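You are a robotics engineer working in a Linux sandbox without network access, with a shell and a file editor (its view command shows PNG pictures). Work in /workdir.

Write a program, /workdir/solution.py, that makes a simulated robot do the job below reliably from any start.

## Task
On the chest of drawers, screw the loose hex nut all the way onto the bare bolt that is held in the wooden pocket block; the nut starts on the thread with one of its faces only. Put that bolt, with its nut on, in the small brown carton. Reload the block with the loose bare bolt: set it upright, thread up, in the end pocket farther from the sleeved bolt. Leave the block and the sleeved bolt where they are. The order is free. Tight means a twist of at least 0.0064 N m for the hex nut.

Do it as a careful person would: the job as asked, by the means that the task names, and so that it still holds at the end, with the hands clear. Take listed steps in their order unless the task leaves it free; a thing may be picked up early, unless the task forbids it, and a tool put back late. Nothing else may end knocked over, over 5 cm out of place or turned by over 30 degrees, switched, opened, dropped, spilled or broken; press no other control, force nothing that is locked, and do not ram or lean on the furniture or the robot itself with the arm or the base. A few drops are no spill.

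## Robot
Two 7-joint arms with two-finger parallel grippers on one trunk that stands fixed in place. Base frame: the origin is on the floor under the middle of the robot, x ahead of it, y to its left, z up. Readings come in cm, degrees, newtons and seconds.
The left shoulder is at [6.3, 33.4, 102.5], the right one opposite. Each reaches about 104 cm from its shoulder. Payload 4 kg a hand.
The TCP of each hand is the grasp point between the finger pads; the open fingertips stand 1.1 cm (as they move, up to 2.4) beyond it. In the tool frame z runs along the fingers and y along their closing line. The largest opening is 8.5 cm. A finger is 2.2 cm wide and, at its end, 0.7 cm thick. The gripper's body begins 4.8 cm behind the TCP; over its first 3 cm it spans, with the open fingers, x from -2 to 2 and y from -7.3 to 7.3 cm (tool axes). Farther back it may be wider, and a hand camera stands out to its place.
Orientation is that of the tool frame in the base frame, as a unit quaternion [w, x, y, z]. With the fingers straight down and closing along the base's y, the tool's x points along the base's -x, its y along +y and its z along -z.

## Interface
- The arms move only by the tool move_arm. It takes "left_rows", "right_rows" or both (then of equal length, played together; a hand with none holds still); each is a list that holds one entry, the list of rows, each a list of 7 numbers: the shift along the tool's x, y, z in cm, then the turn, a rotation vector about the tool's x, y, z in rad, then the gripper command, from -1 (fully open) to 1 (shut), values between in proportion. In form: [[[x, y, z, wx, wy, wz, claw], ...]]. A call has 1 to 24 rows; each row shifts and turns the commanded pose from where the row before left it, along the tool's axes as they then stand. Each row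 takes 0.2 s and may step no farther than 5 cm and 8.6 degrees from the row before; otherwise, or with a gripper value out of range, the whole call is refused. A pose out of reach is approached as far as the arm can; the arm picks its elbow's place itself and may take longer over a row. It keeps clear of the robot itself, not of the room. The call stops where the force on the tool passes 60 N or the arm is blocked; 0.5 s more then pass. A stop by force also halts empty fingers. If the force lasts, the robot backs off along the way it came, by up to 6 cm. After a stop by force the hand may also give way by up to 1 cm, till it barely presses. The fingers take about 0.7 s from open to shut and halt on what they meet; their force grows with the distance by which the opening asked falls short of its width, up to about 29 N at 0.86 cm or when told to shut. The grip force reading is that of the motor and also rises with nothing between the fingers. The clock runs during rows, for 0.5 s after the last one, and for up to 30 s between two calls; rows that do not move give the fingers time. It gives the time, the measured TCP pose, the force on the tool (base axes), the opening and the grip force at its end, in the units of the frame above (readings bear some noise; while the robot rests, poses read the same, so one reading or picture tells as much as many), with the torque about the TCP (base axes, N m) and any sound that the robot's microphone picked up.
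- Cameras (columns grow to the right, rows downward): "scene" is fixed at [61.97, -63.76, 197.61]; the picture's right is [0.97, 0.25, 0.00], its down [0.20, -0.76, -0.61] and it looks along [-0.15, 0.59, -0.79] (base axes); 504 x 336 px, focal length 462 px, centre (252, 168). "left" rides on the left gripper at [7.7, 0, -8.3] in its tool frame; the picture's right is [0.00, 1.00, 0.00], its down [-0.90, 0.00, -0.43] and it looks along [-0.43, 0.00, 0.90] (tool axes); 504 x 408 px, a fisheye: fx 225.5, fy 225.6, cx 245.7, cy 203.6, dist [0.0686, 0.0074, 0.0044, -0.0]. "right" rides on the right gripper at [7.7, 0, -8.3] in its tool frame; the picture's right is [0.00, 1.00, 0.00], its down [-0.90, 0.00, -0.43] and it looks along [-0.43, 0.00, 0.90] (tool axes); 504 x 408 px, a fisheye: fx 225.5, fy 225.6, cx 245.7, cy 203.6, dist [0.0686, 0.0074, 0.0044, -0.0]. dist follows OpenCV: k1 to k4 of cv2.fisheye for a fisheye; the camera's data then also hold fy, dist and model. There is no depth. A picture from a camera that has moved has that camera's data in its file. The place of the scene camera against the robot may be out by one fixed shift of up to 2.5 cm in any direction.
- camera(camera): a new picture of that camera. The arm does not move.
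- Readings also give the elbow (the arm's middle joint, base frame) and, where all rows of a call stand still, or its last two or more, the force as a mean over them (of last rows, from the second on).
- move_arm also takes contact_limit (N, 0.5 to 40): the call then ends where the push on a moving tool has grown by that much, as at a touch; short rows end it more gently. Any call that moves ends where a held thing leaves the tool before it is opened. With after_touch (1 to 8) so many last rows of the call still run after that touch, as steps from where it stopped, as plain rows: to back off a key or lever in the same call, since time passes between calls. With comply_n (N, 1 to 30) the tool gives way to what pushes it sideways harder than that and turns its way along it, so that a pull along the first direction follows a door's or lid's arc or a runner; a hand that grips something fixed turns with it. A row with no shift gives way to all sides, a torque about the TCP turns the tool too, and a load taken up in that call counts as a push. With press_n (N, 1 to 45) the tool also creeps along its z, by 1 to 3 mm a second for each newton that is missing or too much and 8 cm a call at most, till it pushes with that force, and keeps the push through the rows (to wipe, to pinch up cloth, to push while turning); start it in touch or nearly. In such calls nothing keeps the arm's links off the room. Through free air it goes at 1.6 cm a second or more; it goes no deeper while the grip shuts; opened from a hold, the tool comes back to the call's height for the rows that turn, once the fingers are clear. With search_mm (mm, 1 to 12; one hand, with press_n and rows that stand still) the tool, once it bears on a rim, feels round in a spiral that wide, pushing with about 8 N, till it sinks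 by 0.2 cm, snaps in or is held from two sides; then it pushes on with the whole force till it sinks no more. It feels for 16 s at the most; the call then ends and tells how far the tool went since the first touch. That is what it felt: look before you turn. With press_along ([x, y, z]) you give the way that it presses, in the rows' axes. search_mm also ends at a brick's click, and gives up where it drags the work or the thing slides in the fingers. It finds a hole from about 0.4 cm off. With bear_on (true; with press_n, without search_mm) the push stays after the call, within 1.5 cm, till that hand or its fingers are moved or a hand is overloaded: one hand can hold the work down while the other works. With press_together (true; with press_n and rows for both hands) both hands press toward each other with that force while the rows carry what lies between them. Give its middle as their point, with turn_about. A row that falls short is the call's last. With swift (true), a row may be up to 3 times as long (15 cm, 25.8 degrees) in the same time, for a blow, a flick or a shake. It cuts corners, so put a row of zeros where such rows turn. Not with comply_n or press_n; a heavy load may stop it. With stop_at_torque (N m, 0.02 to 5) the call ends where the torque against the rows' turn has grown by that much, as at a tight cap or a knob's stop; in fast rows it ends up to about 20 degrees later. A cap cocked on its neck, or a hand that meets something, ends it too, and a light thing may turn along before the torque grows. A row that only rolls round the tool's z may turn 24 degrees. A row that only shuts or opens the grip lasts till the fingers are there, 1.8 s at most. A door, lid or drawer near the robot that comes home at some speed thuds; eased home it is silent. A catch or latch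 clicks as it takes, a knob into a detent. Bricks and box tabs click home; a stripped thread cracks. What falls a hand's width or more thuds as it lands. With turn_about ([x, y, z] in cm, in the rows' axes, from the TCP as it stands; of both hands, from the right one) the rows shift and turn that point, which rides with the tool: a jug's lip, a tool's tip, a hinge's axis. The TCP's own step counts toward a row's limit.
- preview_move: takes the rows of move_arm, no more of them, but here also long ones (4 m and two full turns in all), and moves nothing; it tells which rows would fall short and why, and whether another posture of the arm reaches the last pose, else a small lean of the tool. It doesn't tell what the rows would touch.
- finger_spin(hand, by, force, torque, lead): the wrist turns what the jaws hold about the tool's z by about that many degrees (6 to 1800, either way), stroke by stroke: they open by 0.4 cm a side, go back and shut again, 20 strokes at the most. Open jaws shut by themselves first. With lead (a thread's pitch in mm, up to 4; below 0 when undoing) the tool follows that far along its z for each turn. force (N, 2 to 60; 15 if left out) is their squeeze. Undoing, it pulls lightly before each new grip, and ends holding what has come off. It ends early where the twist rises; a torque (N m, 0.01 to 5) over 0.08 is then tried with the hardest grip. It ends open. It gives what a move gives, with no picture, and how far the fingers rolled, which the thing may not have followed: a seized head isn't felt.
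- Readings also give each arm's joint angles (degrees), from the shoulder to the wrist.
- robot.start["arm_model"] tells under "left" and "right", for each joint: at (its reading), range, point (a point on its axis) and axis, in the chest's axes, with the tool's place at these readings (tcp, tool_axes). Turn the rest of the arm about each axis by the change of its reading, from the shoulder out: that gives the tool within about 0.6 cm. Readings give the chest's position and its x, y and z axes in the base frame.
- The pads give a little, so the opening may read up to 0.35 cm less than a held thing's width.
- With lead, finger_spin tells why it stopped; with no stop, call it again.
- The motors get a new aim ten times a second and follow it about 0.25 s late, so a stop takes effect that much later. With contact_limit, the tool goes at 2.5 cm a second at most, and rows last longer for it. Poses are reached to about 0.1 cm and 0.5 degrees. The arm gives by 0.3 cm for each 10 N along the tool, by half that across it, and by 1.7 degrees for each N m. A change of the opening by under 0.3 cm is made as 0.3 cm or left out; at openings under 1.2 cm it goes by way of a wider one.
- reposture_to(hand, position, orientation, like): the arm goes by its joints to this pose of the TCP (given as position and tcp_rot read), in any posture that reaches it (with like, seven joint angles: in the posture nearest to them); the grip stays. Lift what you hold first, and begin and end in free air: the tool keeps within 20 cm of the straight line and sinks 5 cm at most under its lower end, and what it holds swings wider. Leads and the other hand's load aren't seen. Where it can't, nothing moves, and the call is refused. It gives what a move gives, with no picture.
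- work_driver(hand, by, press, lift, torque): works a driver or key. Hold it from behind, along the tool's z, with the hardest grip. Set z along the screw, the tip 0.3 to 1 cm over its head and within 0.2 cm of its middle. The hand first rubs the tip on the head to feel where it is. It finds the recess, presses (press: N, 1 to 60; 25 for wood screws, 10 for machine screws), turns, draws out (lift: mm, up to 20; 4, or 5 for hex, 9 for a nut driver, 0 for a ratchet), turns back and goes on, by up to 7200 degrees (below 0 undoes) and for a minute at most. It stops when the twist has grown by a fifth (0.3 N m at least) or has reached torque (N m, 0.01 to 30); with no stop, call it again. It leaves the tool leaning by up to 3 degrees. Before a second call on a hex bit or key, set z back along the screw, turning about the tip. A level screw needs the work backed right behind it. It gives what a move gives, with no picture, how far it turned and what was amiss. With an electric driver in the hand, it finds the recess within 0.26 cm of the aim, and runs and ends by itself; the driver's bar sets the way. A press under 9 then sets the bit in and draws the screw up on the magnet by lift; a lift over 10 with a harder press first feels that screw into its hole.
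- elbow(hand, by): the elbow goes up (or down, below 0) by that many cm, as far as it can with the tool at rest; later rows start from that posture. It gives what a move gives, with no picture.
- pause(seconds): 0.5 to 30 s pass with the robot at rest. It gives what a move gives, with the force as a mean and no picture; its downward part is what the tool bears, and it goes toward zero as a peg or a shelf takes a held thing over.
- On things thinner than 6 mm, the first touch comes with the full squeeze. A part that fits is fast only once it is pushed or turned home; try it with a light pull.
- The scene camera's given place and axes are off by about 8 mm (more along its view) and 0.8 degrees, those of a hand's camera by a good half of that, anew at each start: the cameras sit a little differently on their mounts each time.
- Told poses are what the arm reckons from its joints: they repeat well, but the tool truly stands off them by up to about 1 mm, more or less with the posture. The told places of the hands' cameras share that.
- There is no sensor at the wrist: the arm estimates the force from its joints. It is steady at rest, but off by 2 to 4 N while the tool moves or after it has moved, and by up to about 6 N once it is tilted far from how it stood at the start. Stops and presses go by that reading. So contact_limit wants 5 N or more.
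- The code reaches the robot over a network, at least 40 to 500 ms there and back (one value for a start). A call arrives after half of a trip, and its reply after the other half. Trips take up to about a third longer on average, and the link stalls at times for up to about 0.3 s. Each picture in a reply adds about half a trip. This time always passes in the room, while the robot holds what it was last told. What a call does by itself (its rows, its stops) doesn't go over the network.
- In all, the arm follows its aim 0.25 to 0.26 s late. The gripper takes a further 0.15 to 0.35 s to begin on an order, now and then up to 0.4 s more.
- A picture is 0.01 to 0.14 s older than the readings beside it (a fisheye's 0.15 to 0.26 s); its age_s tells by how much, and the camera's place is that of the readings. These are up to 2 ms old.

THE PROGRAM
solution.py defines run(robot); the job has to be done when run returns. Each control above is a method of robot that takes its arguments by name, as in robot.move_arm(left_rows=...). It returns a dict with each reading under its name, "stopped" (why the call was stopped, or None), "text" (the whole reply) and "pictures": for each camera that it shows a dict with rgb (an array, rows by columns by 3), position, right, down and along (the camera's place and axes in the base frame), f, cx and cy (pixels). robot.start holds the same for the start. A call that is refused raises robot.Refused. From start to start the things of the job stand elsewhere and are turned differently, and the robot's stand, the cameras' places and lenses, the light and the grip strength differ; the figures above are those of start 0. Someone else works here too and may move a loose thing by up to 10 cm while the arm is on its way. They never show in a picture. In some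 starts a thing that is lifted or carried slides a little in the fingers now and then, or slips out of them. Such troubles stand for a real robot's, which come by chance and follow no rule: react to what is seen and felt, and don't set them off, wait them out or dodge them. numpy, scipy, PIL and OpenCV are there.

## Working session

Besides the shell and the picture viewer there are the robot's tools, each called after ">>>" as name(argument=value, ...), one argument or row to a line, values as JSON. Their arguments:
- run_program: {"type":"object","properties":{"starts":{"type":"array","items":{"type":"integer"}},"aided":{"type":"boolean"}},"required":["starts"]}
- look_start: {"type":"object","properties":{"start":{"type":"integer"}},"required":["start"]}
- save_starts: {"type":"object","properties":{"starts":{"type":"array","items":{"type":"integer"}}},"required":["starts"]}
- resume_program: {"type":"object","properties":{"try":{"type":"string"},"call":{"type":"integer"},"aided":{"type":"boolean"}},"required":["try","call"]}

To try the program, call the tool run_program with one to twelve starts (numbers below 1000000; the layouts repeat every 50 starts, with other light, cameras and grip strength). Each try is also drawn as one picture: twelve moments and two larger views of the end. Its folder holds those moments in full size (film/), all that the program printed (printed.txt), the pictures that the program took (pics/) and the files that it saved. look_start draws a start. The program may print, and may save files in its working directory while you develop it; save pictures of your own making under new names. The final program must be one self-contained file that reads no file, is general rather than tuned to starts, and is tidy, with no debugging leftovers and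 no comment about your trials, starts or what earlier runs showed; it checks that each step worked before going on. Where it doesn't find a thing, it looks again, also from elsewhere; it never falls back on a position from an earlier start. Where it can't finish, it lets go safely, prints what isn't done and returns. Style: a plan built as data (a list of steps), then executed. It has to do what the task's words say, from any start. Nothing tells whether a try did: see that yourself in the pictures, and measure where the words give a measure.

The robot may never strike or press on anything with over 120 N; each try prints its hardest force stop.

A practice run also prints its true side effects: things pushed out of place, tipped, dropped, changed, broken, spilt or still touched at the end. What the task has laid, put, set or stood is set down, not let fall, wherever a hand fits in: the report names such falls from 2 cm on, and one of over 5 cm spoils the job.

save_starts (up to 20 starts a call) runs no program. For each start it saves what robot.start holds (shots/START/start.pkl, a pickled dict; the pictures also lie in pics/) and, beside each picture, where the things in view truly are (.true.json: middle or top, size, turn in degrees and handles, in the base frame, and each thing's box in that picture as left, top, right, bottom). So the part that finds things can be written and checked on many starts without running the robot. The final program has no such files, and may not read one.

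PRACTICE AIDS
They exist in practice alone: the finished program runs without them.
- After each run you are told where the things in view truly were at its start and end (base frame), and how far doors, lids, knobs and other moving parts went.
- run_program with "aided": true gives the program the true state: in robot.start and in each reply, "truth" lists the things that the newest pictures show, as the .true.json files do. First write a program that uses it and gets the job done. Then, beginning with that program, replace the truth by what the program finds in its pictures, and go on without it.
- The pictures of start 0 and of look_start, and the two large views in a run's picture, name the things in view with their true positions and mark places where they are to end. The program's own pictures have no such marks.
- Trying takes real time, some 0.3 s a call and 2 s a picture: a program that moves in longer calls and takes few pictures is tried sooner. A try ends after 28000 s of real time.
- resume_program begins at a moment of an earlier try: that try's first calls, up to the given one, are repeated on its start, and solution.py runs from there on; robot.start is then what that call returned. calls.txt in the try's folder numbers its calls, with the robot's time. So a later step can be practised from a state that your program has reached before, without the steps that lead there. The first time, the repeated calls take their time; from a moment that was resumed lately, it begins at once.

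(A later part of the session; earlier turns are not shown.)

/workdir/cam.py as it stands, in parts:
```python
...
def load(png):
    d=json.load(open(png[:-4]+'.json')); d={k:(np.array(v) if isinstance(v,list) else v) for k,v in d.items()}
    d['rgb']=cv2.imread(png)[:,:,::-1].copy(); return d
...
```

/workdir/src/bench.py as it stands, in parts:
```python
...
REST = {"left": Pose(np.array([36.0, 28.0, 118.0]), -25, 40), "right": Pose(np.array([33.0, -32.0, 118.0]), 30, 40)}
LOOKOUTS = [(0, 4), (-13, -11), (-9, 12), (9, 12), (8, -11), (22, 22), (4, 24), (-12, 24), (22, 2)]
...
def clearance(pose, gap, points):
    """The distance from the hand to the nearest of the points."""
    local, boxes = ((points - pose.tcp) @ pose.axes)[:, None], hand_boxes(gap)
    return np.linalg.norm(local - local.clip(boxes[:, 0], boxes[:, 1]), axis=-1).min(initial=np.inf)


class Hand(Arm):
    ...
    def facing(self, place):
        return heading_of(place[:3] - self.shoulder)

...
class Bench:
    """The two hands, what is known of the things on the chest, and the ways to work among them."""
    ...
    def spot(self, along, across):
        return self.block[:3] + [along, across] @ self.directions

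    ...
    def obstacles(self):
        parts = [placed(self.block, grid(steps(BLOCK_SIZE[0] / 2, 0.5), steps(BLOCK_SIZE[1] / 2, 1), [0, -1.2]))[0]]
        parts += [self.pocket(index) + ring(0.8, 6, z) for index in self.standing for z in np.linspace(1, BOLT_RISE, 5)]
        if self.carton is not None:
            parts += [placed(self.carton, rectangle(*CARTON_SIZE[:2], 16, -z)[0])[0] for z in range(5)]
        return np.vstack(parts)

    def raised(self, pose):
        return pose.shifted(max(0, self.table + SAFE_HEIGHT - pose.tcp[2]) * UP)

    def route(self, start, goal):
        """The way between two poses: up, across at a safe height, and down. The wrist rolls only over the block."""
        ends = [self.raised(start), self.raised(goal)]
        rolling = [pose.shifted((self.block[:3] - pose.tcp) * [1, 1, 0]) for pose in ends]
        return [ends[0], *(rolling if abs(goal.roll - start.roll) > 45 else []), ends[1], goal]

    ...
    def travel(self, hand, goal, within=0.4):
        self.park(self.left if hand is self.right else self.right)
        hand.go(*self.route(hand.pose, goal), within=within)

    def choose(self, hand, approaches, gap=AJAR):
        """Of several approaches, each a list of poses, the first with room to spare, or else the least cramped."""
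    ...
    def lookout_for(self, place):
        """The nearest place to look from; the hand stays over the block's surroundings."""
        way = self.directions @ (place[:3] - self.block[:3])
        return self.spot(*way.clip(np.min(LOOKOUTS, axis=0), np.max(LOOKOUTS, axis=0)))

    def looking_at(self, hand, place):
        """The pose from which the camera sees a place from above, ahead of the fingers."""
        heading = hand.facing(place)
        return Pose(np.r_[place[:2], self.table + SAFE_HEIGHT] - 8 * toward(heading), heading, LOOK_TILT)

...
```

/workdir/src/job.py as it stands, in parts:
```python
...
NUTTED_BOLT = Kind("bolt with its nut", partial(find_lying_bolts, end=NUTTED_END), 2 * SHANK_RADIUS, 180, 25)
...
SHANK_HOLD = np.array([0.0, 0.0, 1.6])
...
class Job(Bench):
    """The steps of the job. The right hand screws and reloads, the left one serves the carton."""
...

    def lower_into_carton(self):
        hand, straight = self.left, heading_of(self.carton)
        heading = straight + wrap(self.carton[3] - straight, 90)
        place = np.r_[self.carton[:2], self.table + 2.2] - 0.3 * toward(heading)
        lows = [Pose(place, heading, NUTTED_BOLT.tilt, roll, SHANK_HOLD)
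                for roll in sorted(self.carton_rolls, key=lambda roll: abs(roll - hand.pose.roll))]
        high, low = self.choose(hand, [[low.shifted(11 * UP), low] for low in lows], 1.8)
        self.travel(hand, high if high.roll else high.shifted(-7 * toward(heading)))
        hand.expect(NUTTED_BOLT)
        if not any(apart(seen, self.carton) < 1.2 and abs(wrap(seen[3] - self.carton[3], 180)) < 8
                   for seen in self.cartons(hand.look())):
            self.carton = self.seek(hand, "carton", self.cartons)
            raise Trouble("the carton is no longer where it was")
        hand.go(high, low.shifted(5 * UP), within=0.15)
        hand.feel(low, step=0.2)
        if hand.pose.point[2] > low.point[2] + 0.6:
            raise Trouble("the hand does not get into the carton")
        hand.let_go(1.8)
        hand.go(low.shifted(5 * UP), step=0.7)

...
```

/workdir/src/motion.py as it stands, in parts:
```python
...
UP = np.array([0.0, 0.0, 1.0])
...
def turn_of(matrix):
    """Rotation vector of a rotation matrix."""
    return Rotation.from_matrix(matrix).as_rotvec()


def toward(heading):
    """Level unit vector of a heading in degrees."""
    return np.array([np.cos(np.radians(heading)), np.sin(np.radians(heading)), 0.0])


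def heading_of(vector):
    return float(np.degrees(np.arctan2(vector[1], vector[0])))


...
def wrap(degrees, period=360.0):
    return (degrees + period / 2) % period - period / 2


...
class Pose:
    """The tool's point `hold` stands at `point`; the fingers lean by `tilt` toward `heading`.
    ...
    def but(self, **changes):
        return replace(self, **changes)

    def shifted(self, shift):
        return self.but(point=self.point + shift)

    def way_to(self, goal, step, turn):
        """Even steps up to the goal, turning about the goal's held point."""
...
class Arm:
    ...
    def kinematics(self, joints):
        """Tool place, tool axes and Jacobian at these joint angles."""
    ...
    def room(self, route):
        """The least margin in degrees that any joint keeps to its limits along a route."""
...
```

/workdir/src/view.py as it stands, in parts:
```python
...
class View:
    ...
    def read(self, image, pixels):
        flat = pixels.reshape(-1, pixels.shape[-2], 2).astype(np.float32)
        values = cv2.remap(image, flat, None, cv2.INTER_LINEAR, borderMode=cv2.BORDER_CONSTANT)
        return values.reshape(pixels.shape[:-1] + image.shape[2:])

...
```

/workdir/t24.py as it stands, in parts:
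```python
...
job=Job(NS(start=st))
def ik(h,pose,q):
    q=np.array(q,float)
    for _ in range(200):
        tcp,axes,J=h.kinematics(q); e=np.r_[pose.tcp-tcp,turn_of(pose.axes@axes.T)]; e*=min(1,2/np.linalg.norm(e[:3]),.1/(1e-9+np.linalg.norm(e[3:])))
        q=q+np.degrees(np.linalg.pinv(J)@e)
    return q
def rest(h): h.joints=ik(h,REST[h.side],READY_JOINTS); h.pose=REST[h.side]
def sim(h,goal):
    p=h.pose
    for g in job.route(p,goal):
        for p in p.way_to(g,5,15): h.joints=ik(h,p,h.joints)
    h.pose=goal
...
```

```bash
cd /workdir && cat > lay.py <<'E'
import glob,json,numpy as np
def layouts():
    out={}
    for s in range(50):
        T={}
        for f in glob.glob(f'/workdir/shots/{s}/**/*.true.json',recursive=True):
            d=json.load(open(f)); d=d if isinstance(d,list) else d.get('things',d.get('truth'))
            for t in d:
                if 'centre' in t: T.setdefault(t['name'],t)
        out[s]=T
    return out
if __name__=='__main__':
    for s,T in layouts().items():
        b=T.get('pocket block'); c=T.get('small carton'); print(s,b and b['centre'],c and (c['centre'],c['yaw']))
E
python lay.py; cat > t34.py <<'E'
from t24 import *
import warnings; warnings.simplefilter('ignore')
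h=job.left
job.block=np.array([59.41,-5.58,97.4,135.15]); job.standing={3}; job.carton=np.array([64.04,16.77,99.99,47.])
shank=np.array([68.21,-14.53,99.89])
for roll in (180,-180):
    rest(h); sim(h,job.looking_at(h,job.spot(*LOOKOUTS[0]))); sim(h,job.looking_at(h,job.lookout_for(job.carton)))
    g=Pose(shank,h.facing(shank)+20,57,hold=SHANK_HOLD); sim(h,g); sim(h,job.raised(g))
    place=np.r_[job.carton[:2],job.table+2.2]; low=Pose(place,47,25,roll,SHANK_HOLD); p=h.pose
    for g in job.route(p,low.shifted(11*UP))+[low]:
        for p in p.way_to(g,5,30): h.joints=ik(h,p,h.joints); print(roll,p.point,round(p.heading),round(p.tilt),round(p.roll),h.joints)
E
python t34.py
```

```text
0 [52.3, 1.4, 96.2] ([57.0, 19.1, 97.5], -84.0)
1 [52.3, -5.6, 96.2] ([51.0, 17.2, 97.5], -67.0)
2 [52.3, -5.6, 96.2] ([55.4, 18.7, 97.5], -151.0)
3 [62.9, -2.1, 96.2] ([63.6, 24.7, 97.5], -15.0)
4 [48.8, -2.1, 96.2] ([50.3, 28.4, 97.5], 36.0)
5 [52.3, -5.6, 96.2] ([52.3, 17.6, 97.5], 139.0)
6 [52.3, -5.6, 96.2] ([56.8, 25.4, 97.5], 41.0)
7 [59.4, 1.4, 96.2] ([70.1, 23.3, 97.5], 98.0)
8 [55.9, -2.1, 96.2] ([59.8, 24.1, 97.5], -104.0)
9 [62.9, -2.1, 96.2] ([67.7, 19.0, 97.5], 167.0)
10 [48.8, -2.1, 96.2] ([53.7, 19.0, 97.5], 13.0)
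11 [59.4, -5.6, 96.2] ([55.1, 18.9, 97.5], 21.0)
12 [62.9, -2.1, 96.2] ([63.8, 17.1, 97.5], -63.0)
13 [52.3, -5.7, 96.2] ([63.6, 14.5, 97.5], 56.0)
14 [59.4, 1.4, 96.2] ([68.1, 20.2, 97.5], -8.0)
15 [55.9, 4.9, 96.2] ([55.8, 27.1, 97.5], -178.0)
16 [62.9, -2.1, 96.2] ([63.0, 19.6, 97.5], 91.0)
17 [48.8, -2.1, 96.2] ([55.6, 18.1, 97.5], -56.0)
18 [55.9, -9.2, 96.2] ([68.0, 11.3, 97.5], -2.0)
19 [52.3, -5.6, 96.2] ([65.5, 15.1, 97.5], 139.0)
20 [59.4, -5.6, 96.2] ([64.0, 16.9, 97.5], 45.0)
21 [55.9, 5.0, 96.2] ([65.0, 28.8, 97.5], 80.0)
22 [52.3, -5.6, 96.2] ([65.5, 11.2, 97.5], 43.0)
23 [59.4, -5.6, 96.2] ([54.0, 20.2, 97.5], -135.0)
24 [52.3, -5.6, 96.2] ([48.9, 15.6, 97.5], -69.0)
25 [55.9, -9.2, 96.2] ([68.4, 13.5, 97.5], 111.0)
26 [59.4, -5.6, 96.2] ([60.4, 15.4, 97.5], 90.0)
27 [48.8, -2.1, 96.2] ([55.5, 11.8, 97.5], -157.0)
28 [52.3, 1.4, 96.2] ([57.6, 14.5, 97.5], -150.0)
29 [59.4, 1.4, 96.2] ([61.8, 27.2, 97.5], 47.0)
30 [55.9, -9.2, 96.2] ([69.4, 6.7, 97.5], 164.0)
31 [59.4, 1.4, 96.2] ([57.8, 21.6, 97.5], -93.0)
32 [59.4, -5.6, 96.2] ([66.2, 18.1, 97.5], -151.0)
33 [55.9, -2.1, 96.2] ([66.4, 20.4, 97.5], 5.0)
34 [59.4, 1.4, 96.2] ([74.7, 16.5, 97.5], -40.0)
35 [52.3, 1.4, 96.2] ([53.7, 23.3, 97.5], -82.0)
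36 [59.4, -5.6, 96.2] ([55.9, 16.1, 97.5], -113.0)
37 [55.9, -2.1, 96.2] ([64.7, 16.6, 97.5], 72.0)
38 [59.4, 1.4, 96.2] ([58.1, 27.7, 97.5], 102.0)
39 [55.9, -2.1, 96.2] ([55.8, 18.2, 97.5], 123.0)
40 [55.9, -2.1, 96.2] ([68.4, 19.0, 97.5], -149.0)
41 [55.9, 4.9, 96.2] ([70.0, 23.6, 97.5], -113.0)
42 [59.4, 1.4, 96.2] ([75.6, 20.7, 97.5], -139.0)
43 [55.9, -2.1, 96.2] ([52.4, 22.8, 97.5], 124.0)
44 [55.9, -2.1, 96.2] ([56.6, 18.7, 97.5], 157.0)
45 [62.9, -2.1, 96.2] ([75.4, 18.8, 97.5], -96.0)
46 [55.9, -2.1, 96.2] ([62.5, 20.4, 97.5], 18.0)
47 [52.3, 1.4, 96.2] ([64.3, 21.6, 97.5], -93.0)
48 [62.9, -2.1, 96.2] ([62.9, 20.0, 97.5], -86.0)
49 [59.4, 1.4, 96.2] ([70.6, 21.7, 97.5], 115.0)
180 [ 68.2 -14.5 108.1] -18 57 0 [ 59.9  35.6  22.4  76.7  34.1  21.5 -56.2]
180 [ 65.7 -11.7 108.1] -18 57 0 [ 64.   31.2  27.2  85.4  36.9  17.7 -59.7]
180 [ 63.2  -8.8 108.1] -18 57 0 [ 69.1  27.3  33.1  93.4  40.2  14.2 -63.3]
180 [ 60.7  -6.  108.1] -18 57 0 [ 75.7  23.7  40.5 100.8  43.9  11.1 -67. ]
180 [ 60.6  -5.9 108.1] -11 53 20 [ 69.6  24.2  28.8  93.6  43.7  26.  -50.2]
180 [ 60.5  -5.8 108.1] -3 50 40 [ 65.2  26.3  21.1  85.7  40.6  38.9 -31.1]
180 [ 60.4  -5.7 108.2] 4 46 60 [ 61.7  29.4  15.5  77.   37.7  50.7 -12.1]
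180 [ 60.3  -5.6 108.2] 11 43 80 [58.6 33.  11.1 67.8 35.3 61.8  6.5]
180 [ 60.2  -5.5 108.2] 18 39 100 [55.7 37.1  7.4 57.8 33.4 72.4 24.8]
180 [ 60.1  -5.4 108.2] 25 36 120 [53.  41.7  4.1 46.9 31.9 82.7 42.8]
180 [ 60.1  -5.3 108.2] 33 32 140 [50.6 46.9  1.4 34.7 30.8 93.1 60.8]
180 [ 60.   -5.2 108.2] 40 29 160 [ 48.7  53.7  -0.7  18.9  30.2 104.6  79.6]
180 [ 59.9  -5.1 108.2] 47 25 180 [-195.7  -48.3 -282.5  492.7 -116.2 -136.1 -163.2]
180 [ 60.7  -0.7 108.2] 47 25 180 [-148.7  -61.2 -269.9  383.9  -74.6 -119.8  -91.7]
180 [ 61.5   3.7 108.2] 47 25 180 [-158.6  -60.6 -273.9  396.9  -78.1 -121.2  -96.5]
180 [ 62.4   8.  108.2] 47 25 180 [-166.6  -60.3 -276.9  405.3  -80.4 -121.5  -98.3]
180 [ 63.2  12.4 108.2] 47 25 180 [-173.7  -60.2 -279.3  411.5  -82.  -121.4  -98.5]
180 [ 64.   16.8 108.2] 47 25 180 [-180.2  -60.1 -281.3  416.1  -83.  -120.9  -97.4]
180 [ 64.   16.8 108.2] 47 25 180 [-180.2  -60.1 -281.3  416.1  -83.  -120.9  -97.4]
180 [ 64.   16.8 104.5] 47 25 180 [-182.2  -63.4 -281.7  422.4  -83.3 -119.4 -102.1]
180 [ 64.   16.8 100.9] 47 25 180 [-183.7  -66.6 -281.4  427.7  -83.  -117.8 -106.2]
180 [64.  16.8 97.2] 47 25 180 [-184.8  -69.8 -280.6  432.1  -82.2 -116.1 -109.6]
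-180 [ 68.2 -14.5 108.1] -18 57 0 [ 59.9  35.6  22.4  76.7  34.1  21.5 -56.2]
-180 [ 65.7 -11.7 108.1] -18 57 0 [ 64.   31.2  27.2  85.4  36.9  17.7 -59.7]
-180 [ 63.2  -8.8 108.1] -18 57 0 [ 69.1  27.3  33.1  93.4  40.2  14.2 -63.3]
-180 [ 60.7  -6.  108.1] -18 57 0 [ 75.7  23.7  40.5 100.8  43.9  11.1 -67. ]
-180 [ 60.6  -5.9 108.1] -11 53 -20 [ 77.2  26.1  40.7  93.9  31.2  22.9 -80.3]
-180 [ 60.5  -5.8 108.1] -3 50 -40 [ 79.1  29.8  44.   86.2  20.6  33.8 -96.4]
-180 [ 60.4  -5.7 108.2] 4 46 -60 [  79.8   34.3   48.3   77.8   11.2   44.7 -114.1]
-180 [ 60.3  -5.6 108.2] 11 43 -80 [  78.9   39.2   52.9   68.7    2.7   55.9 -133.2]
-180 [ 60.2  -5.5 108.2] 18 39 -100 [  76.4   44.1   57.2   59.    -5.1   67.5 -154. ]
-180 [ 60.1  -5.4 108.2] 25 36 -120 [  72.2   48.7   60.9   48.3  -12.2   79.4 -176.5]
-180 [ 60.1  -5.3 108.2] 33 32 -140 [  66.5   52.8   63.5   36.2  -18.9   91.5 -201.1]
-180 [ 60.   -5.2 108.2] 40 29 -160 [  58.4   56.7   64.1   20.6  -25.7  104.4 -228.7]
-180 [ 59.9  -5.1 108.2] 47 25 -180 [-227.1   39.1  -21.9 -452.2 -210.5   95.1 -495.1]
-180 [ 60.7  -0.7 108.2] 47 25 -180 [-303.9   63.5  -77.  -383.7 -244.2  110.9 -605.1]
-180 [ 61.5   3.7 108.2] 47 25 -180 [-301.3   63.8  -74.8 -396.7 -241.6  106.7 -594.7]
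-180 [ 62.4   8.  108.2] 47 25 -180 [-301.    63.6  -73.8 -405.2 -240.1  103.4 -586.8]
-180 [ 63.2  12.4 108.2] 47 25 -180 [-302.    63.2  -73.3 -411.4 -239.2  100.4 -580.2]
-180 [ 64.   16.8 108.2] 47 25 -180 [-303.8   62.5  -73.4 -416.  -238.6   97.8 -574.2]
-180 [ 64.   16.8 108.2] 47 25 -180 [-303.8   62.5  -73.4 -416.  -238.6   97.8 -574.2]
-180 [ 64.   16.8 104.5] 47 25 -180 [-301.7   65.6  -73.9 -422.3 -239.7   93.8 -572.4]
-180 [ 64.   16.8 100.9] 47 25 -180 [-300.1   68.6  -74.9 -427.6 -241.3   90.1 -571. ]
-180 [64.  16.8 97.2] 47 25 -180 [-298.9   71.7  -76.2 -432.1 -243.2   86.6 -569.9]
```

```bash
cd /workdir && cat > t35.py <<'E'
from t24 import *
from lay import layouts
import warnings,sys; warnings.simplefilter('ignore')
from multiprocessing import Pool
h=job.left
def fast(goal_route):
    m=h.room(goal_route)
    if m<0: return m
    p=h.pose
    for g in goal_route:
        for p in p.way_to(g,5,15):
            for _ in range(5):
                tcp,axes,J=h.kinematics(h.joints); h.joints=h.joints+np.degrees(np.linalg.pinv(J)@np.r_[p.tcp-tcp,turn_of(p.axes@axes.T)])
    h.pose=goal_route[-1]; return m
def route_old(self,start,goal):
    ends=[self.raised(start),self.raised(goal)]
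    rolling=[pose.shifted((self.block[:3]-pose.tcp)*[1,1,0]) for pose in ends]
    return [ends[0],*(rolling if abs(goal.roll-start.roll)>45 else []),ends[1],goal]
def route_new(self,start,goal):
    ends=[self.raised(start),self.raised(goal)]
    heading=min(ends,key=lambda p:abs(p.roll)).heading
    rolling=[p.but(heading=heading) for p in ends]
    rolling=[pose.shifted((self.block[:3]-pose.tcp)*[1,1,0]) for pose in rolling]
    return [ends[0],*(rolling if abs(goal.roll-start.roll)>45 else []),ends[1],goal]
rest(h); Q=h.joints.copy()
def trial(a):
    name,block,carton,rt=a; Job.route=globals()[rt] if rt!='src' else Bench.route
    job.block=block; job.carton=carton; job.standing={3}; h.joints=Q.copy(); h.pose=REST['left']; M=[]
    go=lambda g:M.append(round(float(fast(job.route(h.pose,g)))))
    go(job.looking_at(h,job.spot(*LOOKOUTS[0]))); go(job.looking_at(h,job.lookout_for(carton)))
    shank=job.spot(-12.5,0)+2.5*UP
    grasps=[Pose(shank,h.facing(shank)+t,57,hold=SHANK_HOLD) for t in (20,25,30,35,0,-25)]
    b,g=job.choose(h,[[g.shifted(-4*g.axes[:,2]),g] for g in grasps]); go(b); M.append(round(float(fast([g,job.raised(g)]))))
    straight=heading_of(carton); heading=straight+wrap(carton[3]-straight,90)
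    place=np.r_[carton[:2],job.table+2.2]-0.3*toward(heading)
    try: hi,lo=job.choose(h,[[l.shifted(11*UP),l] for l in [Pose(place,heading,25,r,SHANK_HOLD) for r in (180,-180)]],1.8)
    except Cramped: return name,round(heading),0,M+[-9]
    go(hi); M.append(round(float(fast([lo,lo.shifted(5*UP)])))); go(job.looking_at(h,job.lookout_for(carton))); go(REST['left'])
    return name,round(heading),lo.roll,M
if __name__=='__main__':
    L=layouts(); cases=[(s,np.r_[T['pocket block']['centre'][:2],97.4,135],np.r_[T['small carton']['centre'][:2],100,T['small carton']['yaw']]) for s,T in L.items()]
    D=np.array([toward(135),toward(45)]); uv=np.array([D@(c[:3]-b[:3]) for _,b,c in cases]); print(uv.min(0),uv.max(0))
    rng=np.random.default_rng(0)
    for i in range(250):
        b=cases[rng.integers(50)][1]; w=uv[rng.integers(50)]+rng.uniform(-2,2,2); cases.append((100+i,b,np.r_[(b[:3]+w@D)[:2],100,rng.uniform(-180,180)]))
    with Pool(4) as P:
        for rt in sys.argv[1:]:
            R=P.map(trial,[c+(rt,) for c in cases]); print(rt,'min margins',np.percentile([min(r[3]) for r in R],[0,2,10,50]),'infeasible',sum(min(r[3])<0 for r in R))
            for r,c in zip(R,cases):
                if min(r[3])<8: print('  ',r,c[1][:2],c[2])
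E
nproc; time python t35.py route_old route_new
```

```text
2
[-0.1 12.6] [22.1 25.1]
route_old min margins [-9. -9. -9. 18.] infeasible 49
   (3, -15, 180, [31, 45, 45, 63, 7, 9, 7, 31]) [62.9 -2.1] [ 63.6  24.7 100.  -15. ]
   (8, -14, 180, [31, 40, 39, 51, 2, 4, 3, 31]) [55.9 -2.1] [  59.8   24.1  100.  -104. ]
   (13, 56, 180, [31, 48, 45, 49, 3, 28, 5, 31]) [52.3 -5.7] [ 63.6  14.5 100.   56. ]
   (20, 45, 0, [31, 48, 48, 61, -9]) [59.4 -5.6] [ 64.   16.9 100.   45. ]
   (21, -10, 0, [31, 45, 38, 42, -9]) [55.9  5. ] [ 65.   28.8 100.   80. ]
   (23, 45, 0, [31, 34, 34, 62, -9]) [59.4 -5.6] [  54.    20.2  100.  -135. ]
   (34, 50, 0, [31, 54, 47, 52, -9]) [59.4  1.4] [ 74.7  16.5 100.  -40. ]
   (37, -18, 180, [31, 50, 46, 50, 7, 9, 8, 31]) [55.9 -2.1] [ 64.7  16.6 100.   72. ]
   (41, -23, 0, [31, 46, 38, 42, -9]) [55.9  4.9] [  70.    23.6  100.  -113. ]
   (44, -23, 0, [31, 37, 37, 51, -9]) [55.9 -2.1] [ 56.6  18.7 100.  157. ]
   (103, -27, 0, [31, 50, 45, 49, -9]) [52.3 -5.6] [  70.5   13.   100.  -116.8]
   (104, 62, 0, [31, 24, 24, 41, -9]) [48.8 -2.1] [ 44.6  22.4 100.  -27.8]
   (105, 53, 0, [31, 42, 42, 61, -9]) [59.4 -5.6] [ 59.6  16.6 100.   53. ]
   (107, 50, 0, [31, 58, 55, 60, -9]) [55.9 -9.2] [ 71.3   6.9 100.  -40. ]
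   (113, 54, 180, [31, 32, 32, 51, 7, 38, 8, 30]) [55.9 -2.1] [  53.2   21.1  100.  -125.9]
   (116, -21, 180, [31, 48, 45, 50, 6, 7, 6, 31]) [55.9 -2.1] [ 63.3  16.3 100.  159.2]
   (117, -26, 0, [31, 50, 45, 49, -9]) [52.3 -5.6] [ 65.9  14.1 100.  153.8]
   (118, -27, 0, [31, 60, 56, 61, -9]) [59.4 -5.6] [ 71.3  12.5 100.  -26.9]
   (119, -14, 0, [31, 29, 29, 42, -9]) [52.3  1.4] [ 50.6  24.3 100.  -14.4]
   (121, -24, 0, [31, 52, 51, 63, -9]) [62.9 -2.1] [ 67.4  21.7 100.  155.5]
   (125, 62, 0, [31, 36, 36, 61, -9]) [59.4 -5.6] [ 55.6  20.3 100.  152.5]
   (126, -25, -180, [31, 62, 58, 63, 5, 30, 5, 31]) [62.9 -2.1] [ 73.9  18.  100.  155.2]
   (133, 59, 180, [31, 54, 47, 52, 6, 26, 8, 31]) [59.4  1.4] [ 71.1  22.1 100.  -31.4]
   (138, -17, 180, [31, 31, 31, 50, 6, 9, 6, 30]) [52.3 -5.6] [ 51.9  21.  100.   73. ]
   (145, 61, 0, [31, 34, 34, 53, -9]) [59.4  1.4] [ 55.6  24.6 100.   61.2]
   (146, 58, 0, [31, 36, 36, 50, -9]) [52.3 -5.6] [ 54.3  15.1 100.  147.7]
   (152, 50, 0, [31, 34, 34, 61, -9]) [55.9 -9.2] [ 50.9  11.8 100.  -40.3]
   (156, 59, 180, [31, 24, 24, 41, 2, 30, 3, 24]) [48.8 -2.1] [  44.9   23.2  100.  -121.1]
   (161, 59, 180, [31, 46, 38, -1, 17, 33, 18, 31]) [55.9  4.9] [ 68.5  26.7 100.  148.9]
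   (163, 62, 0, [31, 53, 47, 52, -9]) [59.4  1.4] [ 69.8  22.5 100.  -27.9]
   (168, -7, 180, [31, 48, 47, 63, 7, 9, 8, 31]) [62.9 -2.1] [ 67.7  30.4 100.  173.5]
   (177, 51, 0, [31, 59, 56, 61, -9]) [59.4 -5.6] [ 70.1  13.3 100.  -39. ]
   (178, 46, 0, [31, 58, 55, 61, -9]) [59.4 -5.6] [  68.6   13.2  100.  -134.2]
   (181, -27, 0, [31, 51, 46, 50, -9]) [55.9 -2.1] [ 70.8  11.6 100.   62.9]
   (182, -18, 180, [31, 60, 56, 61, 5, 7, 6, 31]) [59.4 -5.6] [  73.2   15.7  100.  -108.3]
   (185, 53, 0, [31, 50, 50, 61, -9]) [59.4 -5.6] [ 64.1  13.3 100.   52.6]
   (187, 55, 0, [31, 56, 53, 60, -9]) [55.9 -9.2] [  68.9   14.1  100.  -125.3]
   (191, -21, 180, [31, 44, 44, 61, 6, 8, 6, 31]) [59.4 -5.6] [  61.7   20.1  100.  -111.2]
   (192, 52, 0, [31, 41, 41, 60, -9]) [55.9 -9.2] [ 56.9  11.7 100.  -37.9]
   (193, -9, 0, [31, 29, 28, 44, -9]) [55.9  4.9] [ 51.3  30.5 100.   81.3]
   (195, 59, 180, [31, 42, 41, 51, 4, 35, 5, 31]) [55.9 -2.1] [  61.1   22.6  100.  -121.5]
   (198, -26, -180, [31, 54, 47, 52, 7, 30, 7, 31]) [59.4  1.4] [  74.4   18.6  100.  -115.5]
   (205, 61, 180, [31, 31, 31, 41, 5, 30, 6, 30]) [48.8 -2.1] [  51.4   18.9  100.  -118.8]
   (209, 70, 0, [31, 32, 32, 53, -9]) [59.4  1.4] [ 53.8  25.8 100.   70.3]
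   (210, -28, -180, [31, 51, 46, 50, 3, 27, 4, 31]) [55.9 -2.1] [ 73.4  13.5 100.   61.6]
   (214, 46, 0, [31, 55, 54, 63, -9]) [62.9 -2.1] [ 68.9  19.1 100.  135.7]
   (221, 49, 0, [31, 37, 37, 60, -9]) [55.9 -9.2] [ 54.   11.7 100.  -40.6]
   (228, -24, 0, [31, 51, 46, 50, -9]) [55.9 -2.1] [ 68.9  16.3 100.  156.3]
   (229, -24, 0, [31, 47, 44, 50, -9]) [55.9 -2.1] [  64.2   22.5  100.  -114. ]
   (233, -18, 0, [31, 54, 47, 52, -9]) [59.4  1.4] [  73.2   18.4  100.  -108.3]
   (237, -34, -180, [31, 52, 52, 61, 5, 25, 6, 31]) [59.4 -5.6] [ 63.4   8.5 100.  -33.6]
   (246, 47, 0, [31, 39, 39, 63, -9]) [62.9 -2.1] [  58.8   20.7  100.  -133. ]
   (247, -10, 180, [31, 34, 33, 50, 6, 9, 7, 30]) [52.3 -5.6] [ 55.5  25.6 100.   -9.9]
   (251, -29, 180, [31, 44, 37, 18, 7, 24, 8, 3]) [52.3  1.4] [ 66.3  15.7 100.   60.9]
   (255, 59, 0, [31, 61, 58, 63, -9]) [62.9 -2.1] [ 72.6  19.2 100.   58.9]
   (257, -22, -180, [31, 62, 58, 63, 2, 28, 2, 31]) [62.9 -2.1] [ 74.   18.9 100.  157.7]
   (261, -23, 180, [31, 40, 40, 63, 2, 4, 3, 31]) [62.9 -2.1] [  59.9   23.9  100.  -112.5]
   (262, -10, 180, [31, 31, 31, 42, 7, 10, 8, 30]) [52.3  1.4] [ 52.5  23.2 100.   -9.9]
   (264, 54, 0, [31, 47, 47, 63, -9]) [62.9 -2.1] [ 64.4  22.7 100.  -35.7]
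   (267, -15, 180, [31, 53, 47, 52, 5, 6, 5, 31]) [59.4  1.4] [ 69.6  21.3 100.  -14.8]
   (271, 40, 180, [31, 57, 54, 60, 4, 33, 7, 31]) [55.9 -9.2] [ 68.4  12.2 100.  129.7]
   (272, -9, 180, [31, 34, 34, 43, 5, 7, 5, 30]) [55.9  4.9] [ 55.6  24.7 100.  -98.8]
   (274, -26, 0, [31, 48, 45, 49, -9]) [52.3 -5.7] [ 62.6  14.2 100.  -25.7]
   (275, 53, 180, [31, 51, 46, 50, 7, 21, 11, 31]) [55.9 -2.1] [ 72.   15.8 100.  -36.5]
   (278, -12, 0, [31, 46, 38, 42, -9]) [55.9  4.9] [ 71.2  25.  100.   78. ]
   (281, 48, 0, [31, 46, 45, 61, -9]) [59.4 -5.6] [  63.6   22.3  100.  -132.2]
   (282, -13, 180, [31, 46, 38, 18, 3, 22, 2, 5]) [55.9  4.9] [ 69.5  28.1 100.  -12.6]
   (283, 61, 180, [31, 28, 28, 42, 7, 34, 8, 28]) [52.3  1.4] [ 50.   24.6 100.  -28.9]
   (285, -18, 180, [31, 51, 46, 50, 3, 4, 3, 31]) [55.9 -2.1] [  67.4   18.7  100.  -108.1]
   (290, 61, 0, [31, 49, 49, 63, -9]) [62.9 -2.1] [ 65.4  20.  100.  150.9]
   (291, -31, 0, [31, 43, 42, 49, -9]) [52.3 -5.6] [ 59.   12.9 100.  148.5]
   (294, -32, -180, [31, 51, 46, 50, 6, 29, 6, 31]) [55.9 -2.1] [  69.7   11.3  100.  -122. ]
   (300, -22, -180, [31, 54, 47, 52, 3, 29, 4, 31]) [59.4  1.4] [ 74.4  20.2 100.   67.6]
   (310, -16, 0, [31, 28, 28, 51, -9]) [55.9 -2.1] [ 49.8  23.3 100.  -15.6]
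   (312, 60, 0, [31, 38, 38, 63, -9]) [62.9 -2.1] [ 57.1  18.7 100.   59.7]
   (315, -23, 180, [31, 39, 39, 50, 4, 6, 4, 31]) [52.3 -5.6] [  56.8   15.8  100.  -112.6]
   (318, 58, 180, [31, 44, 44, 52, 6, 32, 8, 31]) [59.4  1.4] [ 62.1  19.7 100.  -31.9]
   (321, 50, 0, [31, 51, 48, 52, -9]) [59.4  1.4] [ 64.7  14.6 100.  140. ]
   (326, 63, 0, [31, 29, 29, 50, -9]) [52.3 -5.6] [  50.4   21.6  100.  -117.4]
   (332, -16, 180, [31, 51, 46, 50, 5, 7, 6, 31]) [55.9 -2.1] [ 67.6  18.9 100.   74.2]
   (334, -16, 0, [31, 41, 40, 51, -9]) [55.9 -2.1] [ 60.9  24.  100.   74.2]
   (337, 44, 0, [31, 44, 44, 61, -9]) [59.4 -5.6] [  59.8   14.2  100.  -135.6]
   (344, 42, 0, [31, 50, 49, 61, -9]) [59.4 -5.6] [ 65.5  19.9 100.  -47.8]
   (349, 47, 0, [31, 41, 41, 61, -9]) [59.4 -5.6] [ 59.5  19.9 100.  -43.2]
route_new min margins [-9.  -9.  -1.8 28. ] infeasible 31
   (3, -15, 180, [31, 45, 45, 63, 7, 8, 7, 31]) [62.9 -2.1] [ 63.6  24.7 100.  -15. ]
   (8, -14, 180, [31, 40, 39, 51, 3, 5, 3, 31]) [55.9 -2.1] [  59.8   24.1  100.  -104. ]
   (21, -10, 0, [31, 45, 38, 42, -9]) [55.9  5. ] [ 65.   28.8 100.   80. ]
   (34, 50, 0, [31, 54, 47, 52, -9]) [59.4  1.4] [ 74.7  16.5 100.  -40. ]
   (37, -18, 180, [31, 50, 46, 50, 7, 9, 8, 31]) [55.9 -2.1] [ 64.7  16.6 100.   72. ]
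   (41, -23, 0, [31, 46, 38, 42, -9]) [55.9  4.9] [  70.    23.6  100.  -113. ]
   (44, -23, 0, [31, 37, 37, 51, -9]) [55.9 -2.1] [ 56.6  18.7 100.  157. ]
   (103, -27, 0, [31, 50, 45, 49, -9]) [52.3 -5.6] [  70.5   13.   100.  -116.8]
   (107, 50, 0, [31, 58, 55, 60, -9]) [55.9 -9.2] [ 71.3   6.9 100.  -40. ]
   (116, -21, 180, [31, 48, 45, 50, 5, 7, 5, 31]) [55.9 -2.1] [ 63.3  16.3 100.  159.2]
   (117, -26, 0, [31, 50, 45, 49, -9]) [52.3 -5.6] [ 65.9  14.1 100.  153.8]
   (118, -27, 0, [31, 60, 56, 61, -9]) [59.4 -5.6] [ 71.3  12.5 100.  -26.9]
   (119, -14, 0, [31, 29, 29, 42, -9]) [52.3  1.4] [ 50.6  24.3 100.  -14.4]
   (121, -24, 0, [31, 52, 51, 63, -9]) [62.9 -2.1] [ 67.4  21.7 100.  155.5]
   (126, -25, 0, [31, 62, 58, 63, -9]) [62.9 -2.1] [ 73.9  18.  100.  155.2]
   (138, -17, 180, [31, 31, 31, 50, 7, 10, 8, 30]) [52.3 -5.6] [ 51.9  21.  100.   73. ]
   (150, -20, 180, [31, 48, 47, 63, 6, 8, 7, 31]) [62.9 -2.1] [  64.2   19.7  100.  -109.8]
   (161, 59, 180, [31, 46, 38, -1, 28, 34, 29, 31]) [55.9  4.9] [ 68.5  26.7 100.  148.9]
   (181, -27, 0, [31, 51, 46, 50, -9]) [55.9 -2.1] [ 70.8  11.6 100.   62.9]
   (182, -18, 180, [31, 60, 56, 61, 5, 7, 6, 31]) [59.4 -5.6] [  73.2   15.7  100.  -108.3]
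   (191, -21, 180, [31, 44, 44, 61, 5, 7, 5, 31]) [59.4 -5.6] [  61.7   20.1  100.  -111.2]
   (193, -9, 0, [31, 29, 28, 44, -9]) [55.9  4.9] [ 51.3  30.5 100.   81.3]
   (198, -26, 0, [31, 54, 47, 52, -9]) [59.4  1.4] [  74.4   18.6  100.  -115.5]
   (210, -28, 0, [31, 51, 46, 50, -9]) [55.9 -2.1] [ 73.4  13.5 100.   61.6]
   (228, -24, 0, [31, 51, 46, 50, -9]) [55.9 -2.1] [ 68.9  16.3 100.  156.3]
   (229, -24, 0, [31, 47, 44, 50, -9]) [55.9 -2.1] [  64.2   22.5  100.  -114. ]
   (233, -18, 0, [31, 54, 47, 52, -9]) [59.4  1.4] [  73.2   18.4  100.  -108.3]
   (237, -34, 0, [31, 52, 52, 61, -9]) [59.4 -5.6] [ 63.4   8.5 100.  -33.6]
   (251, -29, 180, [31, 44, 37, 18, 3, 23, 3, 3]) [52.3  1.4] [ 66.3  15.7 100.   60.9]
   (255, 59, 0, [31, 61, 58, 63, -9]) [62.9 -2.1] [ 72.6  19.2 100.   58.9]
   (257, -22, 0, [31, 62, 58, 63, -9]) [62.9 -2.1] [ 74.   18.9 100.  157.7]
   (261, -23, 0, [31, 40, 40, 63, -9]) [62.9 -2.1] [  59.9   23.9  100.  -112.5]
   (267, -15, 180, [31, 53, 47, 52, 4, 6, 5, 31]) [59.4  1.4] [ 69.6  21.3 100.  -14.8]
   (272, -9, 180, [31, 34, 34, 43, 5, 7, 6, 30]) [55.9  4.9] [ 55.6  24.7 100.  -98.8]
   (274, -26, 0, [31, 48, 45, 49, -9]) [52.3 -5.7] [ 62.6  14.2 100.  -25.7]
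   (275, 53, 180, [31, 51, 46, 50, 7, 21, 12, 31]) [55.9 -2.1] [ 72.   15.8 100.  -36.5]
   (278, -12, 0, [31, 46, 38, 42, -9]) [55.9  4.9] [ 71.2  25.  100.   78. ]
   (282, -13, 180, [31, 46, 38, 18, 3, 22, 3, 5]) [55.9  4.9] [ 69.5  28.1 100.  -12.6]
   (285, -18, 180, [31, 51, 46, 50, 3, 4, 3, 31]) [55.9 -2.1] [  67.4   18.7  100.  -108.1]
   (291, -31, 0, [31, 43, 42, 49, -9]) [52.3 -5.6] [ 59.   12.9 100.  148.5]
   (294, -32, 0, [31, 51, 46, 50, -9]) [55.9 -2.1] [  69.7   11.3  100.  -122. ]
   (300, -22, 0, [31, 54, 47, 52, -9]) [59.4  1.4] [ 74.4  20.2 100.   67.6]
   (310, -16, 180, [31, 28, 28, 51, 3, 6, 2, 28]) [55.9 -2.1] [ 49.8  23.3 100.  -15.6]
   (315, -23, 180, [31, 39, 39, 50, 4, 5, 4, 31]) [52.3 -5.6] [  56.8   15.8  100.  -112.6]
   (321, 50, 0, [31, 51, 48, 52, -9]) [59.4  1.4] [ 64.7  14.6 100.  140. ]
   (332, -16, 180, [31, 51, 46, 50, 5, 7, 6, 31]) [55.9 -2.1] [ 67.6  18.9 100.   74.2]
   (334, -16, 0, [31, 41, 40, 51, -9]) [55.9 -2.1] [ 60.9  24.  100.   74.2]
   (338, -28, 0, [31, 62, 58, 63, -9]) [62.9 -2.1] [ 78.5  12.7 100.   61.8]
real	2m22.457s
user	4m31.510s
sys	0m0.216s
```

```bash
cd /workdir && python - <<'E'
def sub(f,old,new):
    s=open(f).read(); assert s.count(old)==1,(f,old,s.count(old)); open(f,'w').write(s.replace(old,new))
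sub('src/bench.py','''        rolling = [pose.shifted((self.block[:3] - pose.tcp) * [1, 1, 0]) for pose in ends]
''','''        rolling = [pose.but(heading=min(ends, key=lambda end: abs(end.roll)).heading) for pose in ends]
        rolling = [pose.shifted((self.block[:3] - pose.tcp) * [1, 1, 0]) for pose in rolling]
''')
sub('src/job.py','''    def lower_into_carton(self):
        hand, straight = self.left, heading_of(self.carton)
        heading = straight + wrap(self.carton[3] - straight, 90)
        place = np.r_[self.carton[:2], self.table + 2.2] - 0.3 * toward(heading)
        lows = [Pose(place, heading, NUTTED_BOLT.tilt, roll, SHANK_HOLD)
                for roll in sorted(self.carton_rolls, key=lambda roll: abs(roll - hand.pose.roll))]
        high, low = self.choose(hand, [[low.shifted(11 * UP), low] for low in lows], 1.8)
        self.travel(hand, high if high.roll else high.shifted(-7 * toward(heading)))
''','''    def carton_approaches(self):
        """From above the carton down to its floor, square to its walls, with the held bolt lying level."""
        straight, middle = heading_of(self.carton), np.r_[self.carton[:2], self.table + 2.2]
        turns = sorted(wrap(self.carton[3] - straight + np.array([0, 90]), 180), key=abs)
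        rolls = sorted(self.carton_rolls, key=lambda roll: abs(roll - self.left.pose.roll))
        lows = [Pose(middle - 0.3 * toward(straight + turn), straight + turn, NUTTED_BOLT.tilt, roll, SHANK_HOLD)
                for turn in turns if abs(turn) < 70 for roll in rolls]
        return [[low.shifted(11 * UP), low] for low in lows]

    def lower_into_carton(self):
        hand = self.left
        high, low = self.choose(hand, self.carton_approaches(), 1.8)
        self.travel(hand, high if high.roll else high.shifted(-7 * toward(high.heading)))
''')
s=open('t35.py').read()
a=s.index("    straight=heading_of(carton)"); b=s.index("    go(hi)")
s=s[:a]+'''    job.carton_rolls=[180,-180]
    try: hi,lo=job.choose(h,job.carton_approaches(),1.8)
    except Cramped: return name,round(wrap(carton[3]-heading_of(carton),90)+heading_of(carton)),0,M+[-9],0
    heading=lo.heading; pts=job.obstacles(); free=round(float(clearance(lo,1.8,pts[pts[:,2]>lo.point[2]+.1])),2)
'''+s[b:].replace("return name,round(heading),lo.roll,M","return name,round(heading),lo.roll,M,free")
s=s.replace("            for r,c in zip(R,cases):","            print('headings',np.percentile([r[1] for r in R],[0,5,50,95,100]),'free',np.percentile([r[4] for r in R],[0,5,50])); print([(r[0],r[1],r[2]) for r in R[:50]])\n            for r,c in zip(R,cases):").replace('Pool(4)','Pool(2)')
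open('t35.py','w').write(s)
E
time python t35.py src
```

```text
[-0.1 12.6] [22.1 25.1]
src min margins [-9. -9.  9. 28.] infeasible 18
headings [-34.  -18.   29.   76.1  92. ] free [0.  0.  0.9]
[(0, 6, 180), (1, 23, 180), (2, 29, 180), (3, 75, 180), (4, 36, 180), (5, 49, 180), (6, 41, 180), (7, 8, 180), (8, 76, 180), (9, -13, 180), (10, 13, 180), (11, 21, 180), (12, 27, 180), (13, 56, 180), (14, -8, 180), (15, 92, 180), (16, 1, 180), (17, 34, 180), (18, -2, 180), (19, 49, 180), (20, 45, 180), (21, 80, 180), (22, 43, 180), (23, 45, 180), (24, 21, 180), (25, 21, 180), (26, 0, 180), (27, 23, 180), (28, 30, 180), (29, 47, 180), (30, -16, 180), (31, -3, 180), (32, 29, 180), (33, 5, 180), (34, 50, 0), (35, 8, 180), (36, -23, 180), (37, -18, 180), (38, 12, 180), (39, 33, 180), (40, 31, 180), (41, 67, 180), (42, 41, 180), (43, 34, 180), (44, 67, 180), (45, -6, 180), (46, 18, 180), (47, -3, 180), (48, 4, 180), (49, 25, 180)]
   (34, 50, 0, [31, 54, 47, 52, -9], 0) [59.4  1.4] [ 74.7  16.5 100.  -40. ]
   (37, -18, 180, [31, 50, 46, 50, 7, 9, 8, 31], 0.87) [55.9 -2.1] [ 64.7  16.6 100.   72. ]
   (103, -27, 0, [31, 50, 45, 49, -9], 0) [52.3 -5.6] [  70.5   13.   100.  -116.8]
   (107, 50, 0, [31, 58, 55, 60, -9], 0) [55.9 -9.2] [ 71.3   6.9 100.  -40. ]
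   (118, -27, 0, [31, 60, 56, 61, -9], 0) [59.4 -5.6] [ 71.3  12.5 100.  -26.9]
   (126, -25, 0, [31, 62, 58, 63, -9], 0) [62.9 -2.1] [ 73.9  18.  100.  155.2]
   (138, -17, 180, [31, 31, 31, 50, 7, 10, 8, 30], 0.87) [52.3 -5.6] [ 51.9  21.  100.   73. ]
   (161, 59, 180, [31, 46, 38, -1, 28, 34, 29, 31], 0.87) [55.9  4.9] [ 68.5  26.7 100.  148.9]
   (181, -27, 0, [31, 51, 46, 50, -9], 0) [55.9 -2.1] [ 70.8  11.6 100.   62.9]
   (182, -18, 180, [31, 60, 56, 61, 5, 7, 6, 31], 0.87) [59.4 -5.6] [  73.2   15.7  100.  -108.3]
   (198, -26, 0, [31, 54, 47, 52, -9], 0) [59.4  1.4] [  74.4   18.6  100.  -115.5]
   (210, -28, 0, [31, 51, 46, 50, -9], 0) [55.9 -2.1] [ 73.4  13.5 100.   61.6]
   (228, 66, 180, [31, 51, 46, 50, 3, 14, 6, 31], 0.87) [55.9 -2.1] [ 68.9  16.3 100.  156.3]
   (233, -18, 0, [31, 54, 47, 52, -9], 0) [59.4  1.4] [  73.2   18.4  100.  -108.3]
   (237, -34, 0, [31, 52, 52, 61, -9], 0) [59.4 -5.6] [ 63.4   8.5 100.  -33.6]
   (251, -29, 180, [31, 44, 37, 18, 3, 23, 3, 3], 0.87) [52.3  1.4] [ 66.3  15.7 100.   60.9]
   (255, 59, 0, [31, 61, 58, 63, -9], 0) [62.9 -2.1] [ 72.6  19.2 100.   58.9]
   (257, -22, 0, [31, 62, 58, 63, -9], 0) [62.9 -2.1] [ 74.   18.9 100.  157.7]
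   (267, -15, 180, [31, 53, 47, 52, 4, 6, 5, 31], 0.54) [59.4  1.4] [ 69.6  21.3 100.  -14.8]
   (275, 53, 180, [31, 51, 46, 50, 7, 21, 12, 31], 0.87) [55.9 -2.1] [ 72.   15.8 100.  -36.5]
   (278, -12, 0, [31, 46, 38, 42, -9], 0) [55.9  4.9] [ 71.2  25.  100.   78. ]
   (282, -13, 180, [31, 46, 38, 18, 3, 22, 3, 5], 0.54) [55.9  4.9] [ 69.5  28.1 100.  -12.6]
   (285, 72, 180, [31, 51, 46, 50, 7, 15, 9, 31], 0.54) [55.9 -2.1] [  67.4   18.7  100.  -108.1]
   (294, -32, 0, [31, 51, 46, 50, -9], 0) [55.9 -2.1] [  69.7   11.3  100.  -122. ]
   (300, -22, 0, [31, 54, 47, 52, -9], 0) [59.4  1.4] [ 74.4  20.2 100.   67.6]
   (321, 50, 0, [31, 51, 48, 52, -9], 0) [59.4  1.4] [ 64.7  14.6 100.  140. ]
   (332, -16, 180, [31, 51, 46, 50, 5, 7, 6, 31], 0.87) [55.9 -2.1] [ 67.6  18.9 100.   74.2]
   (338, -28, 0, [31, 62, 58, 63, -9], 0) [62.9 -2.1] [ 78.5  12.7 100.   61.8]
real	1m6.132s
user	2m9.646s
sys	0m0.134s
```

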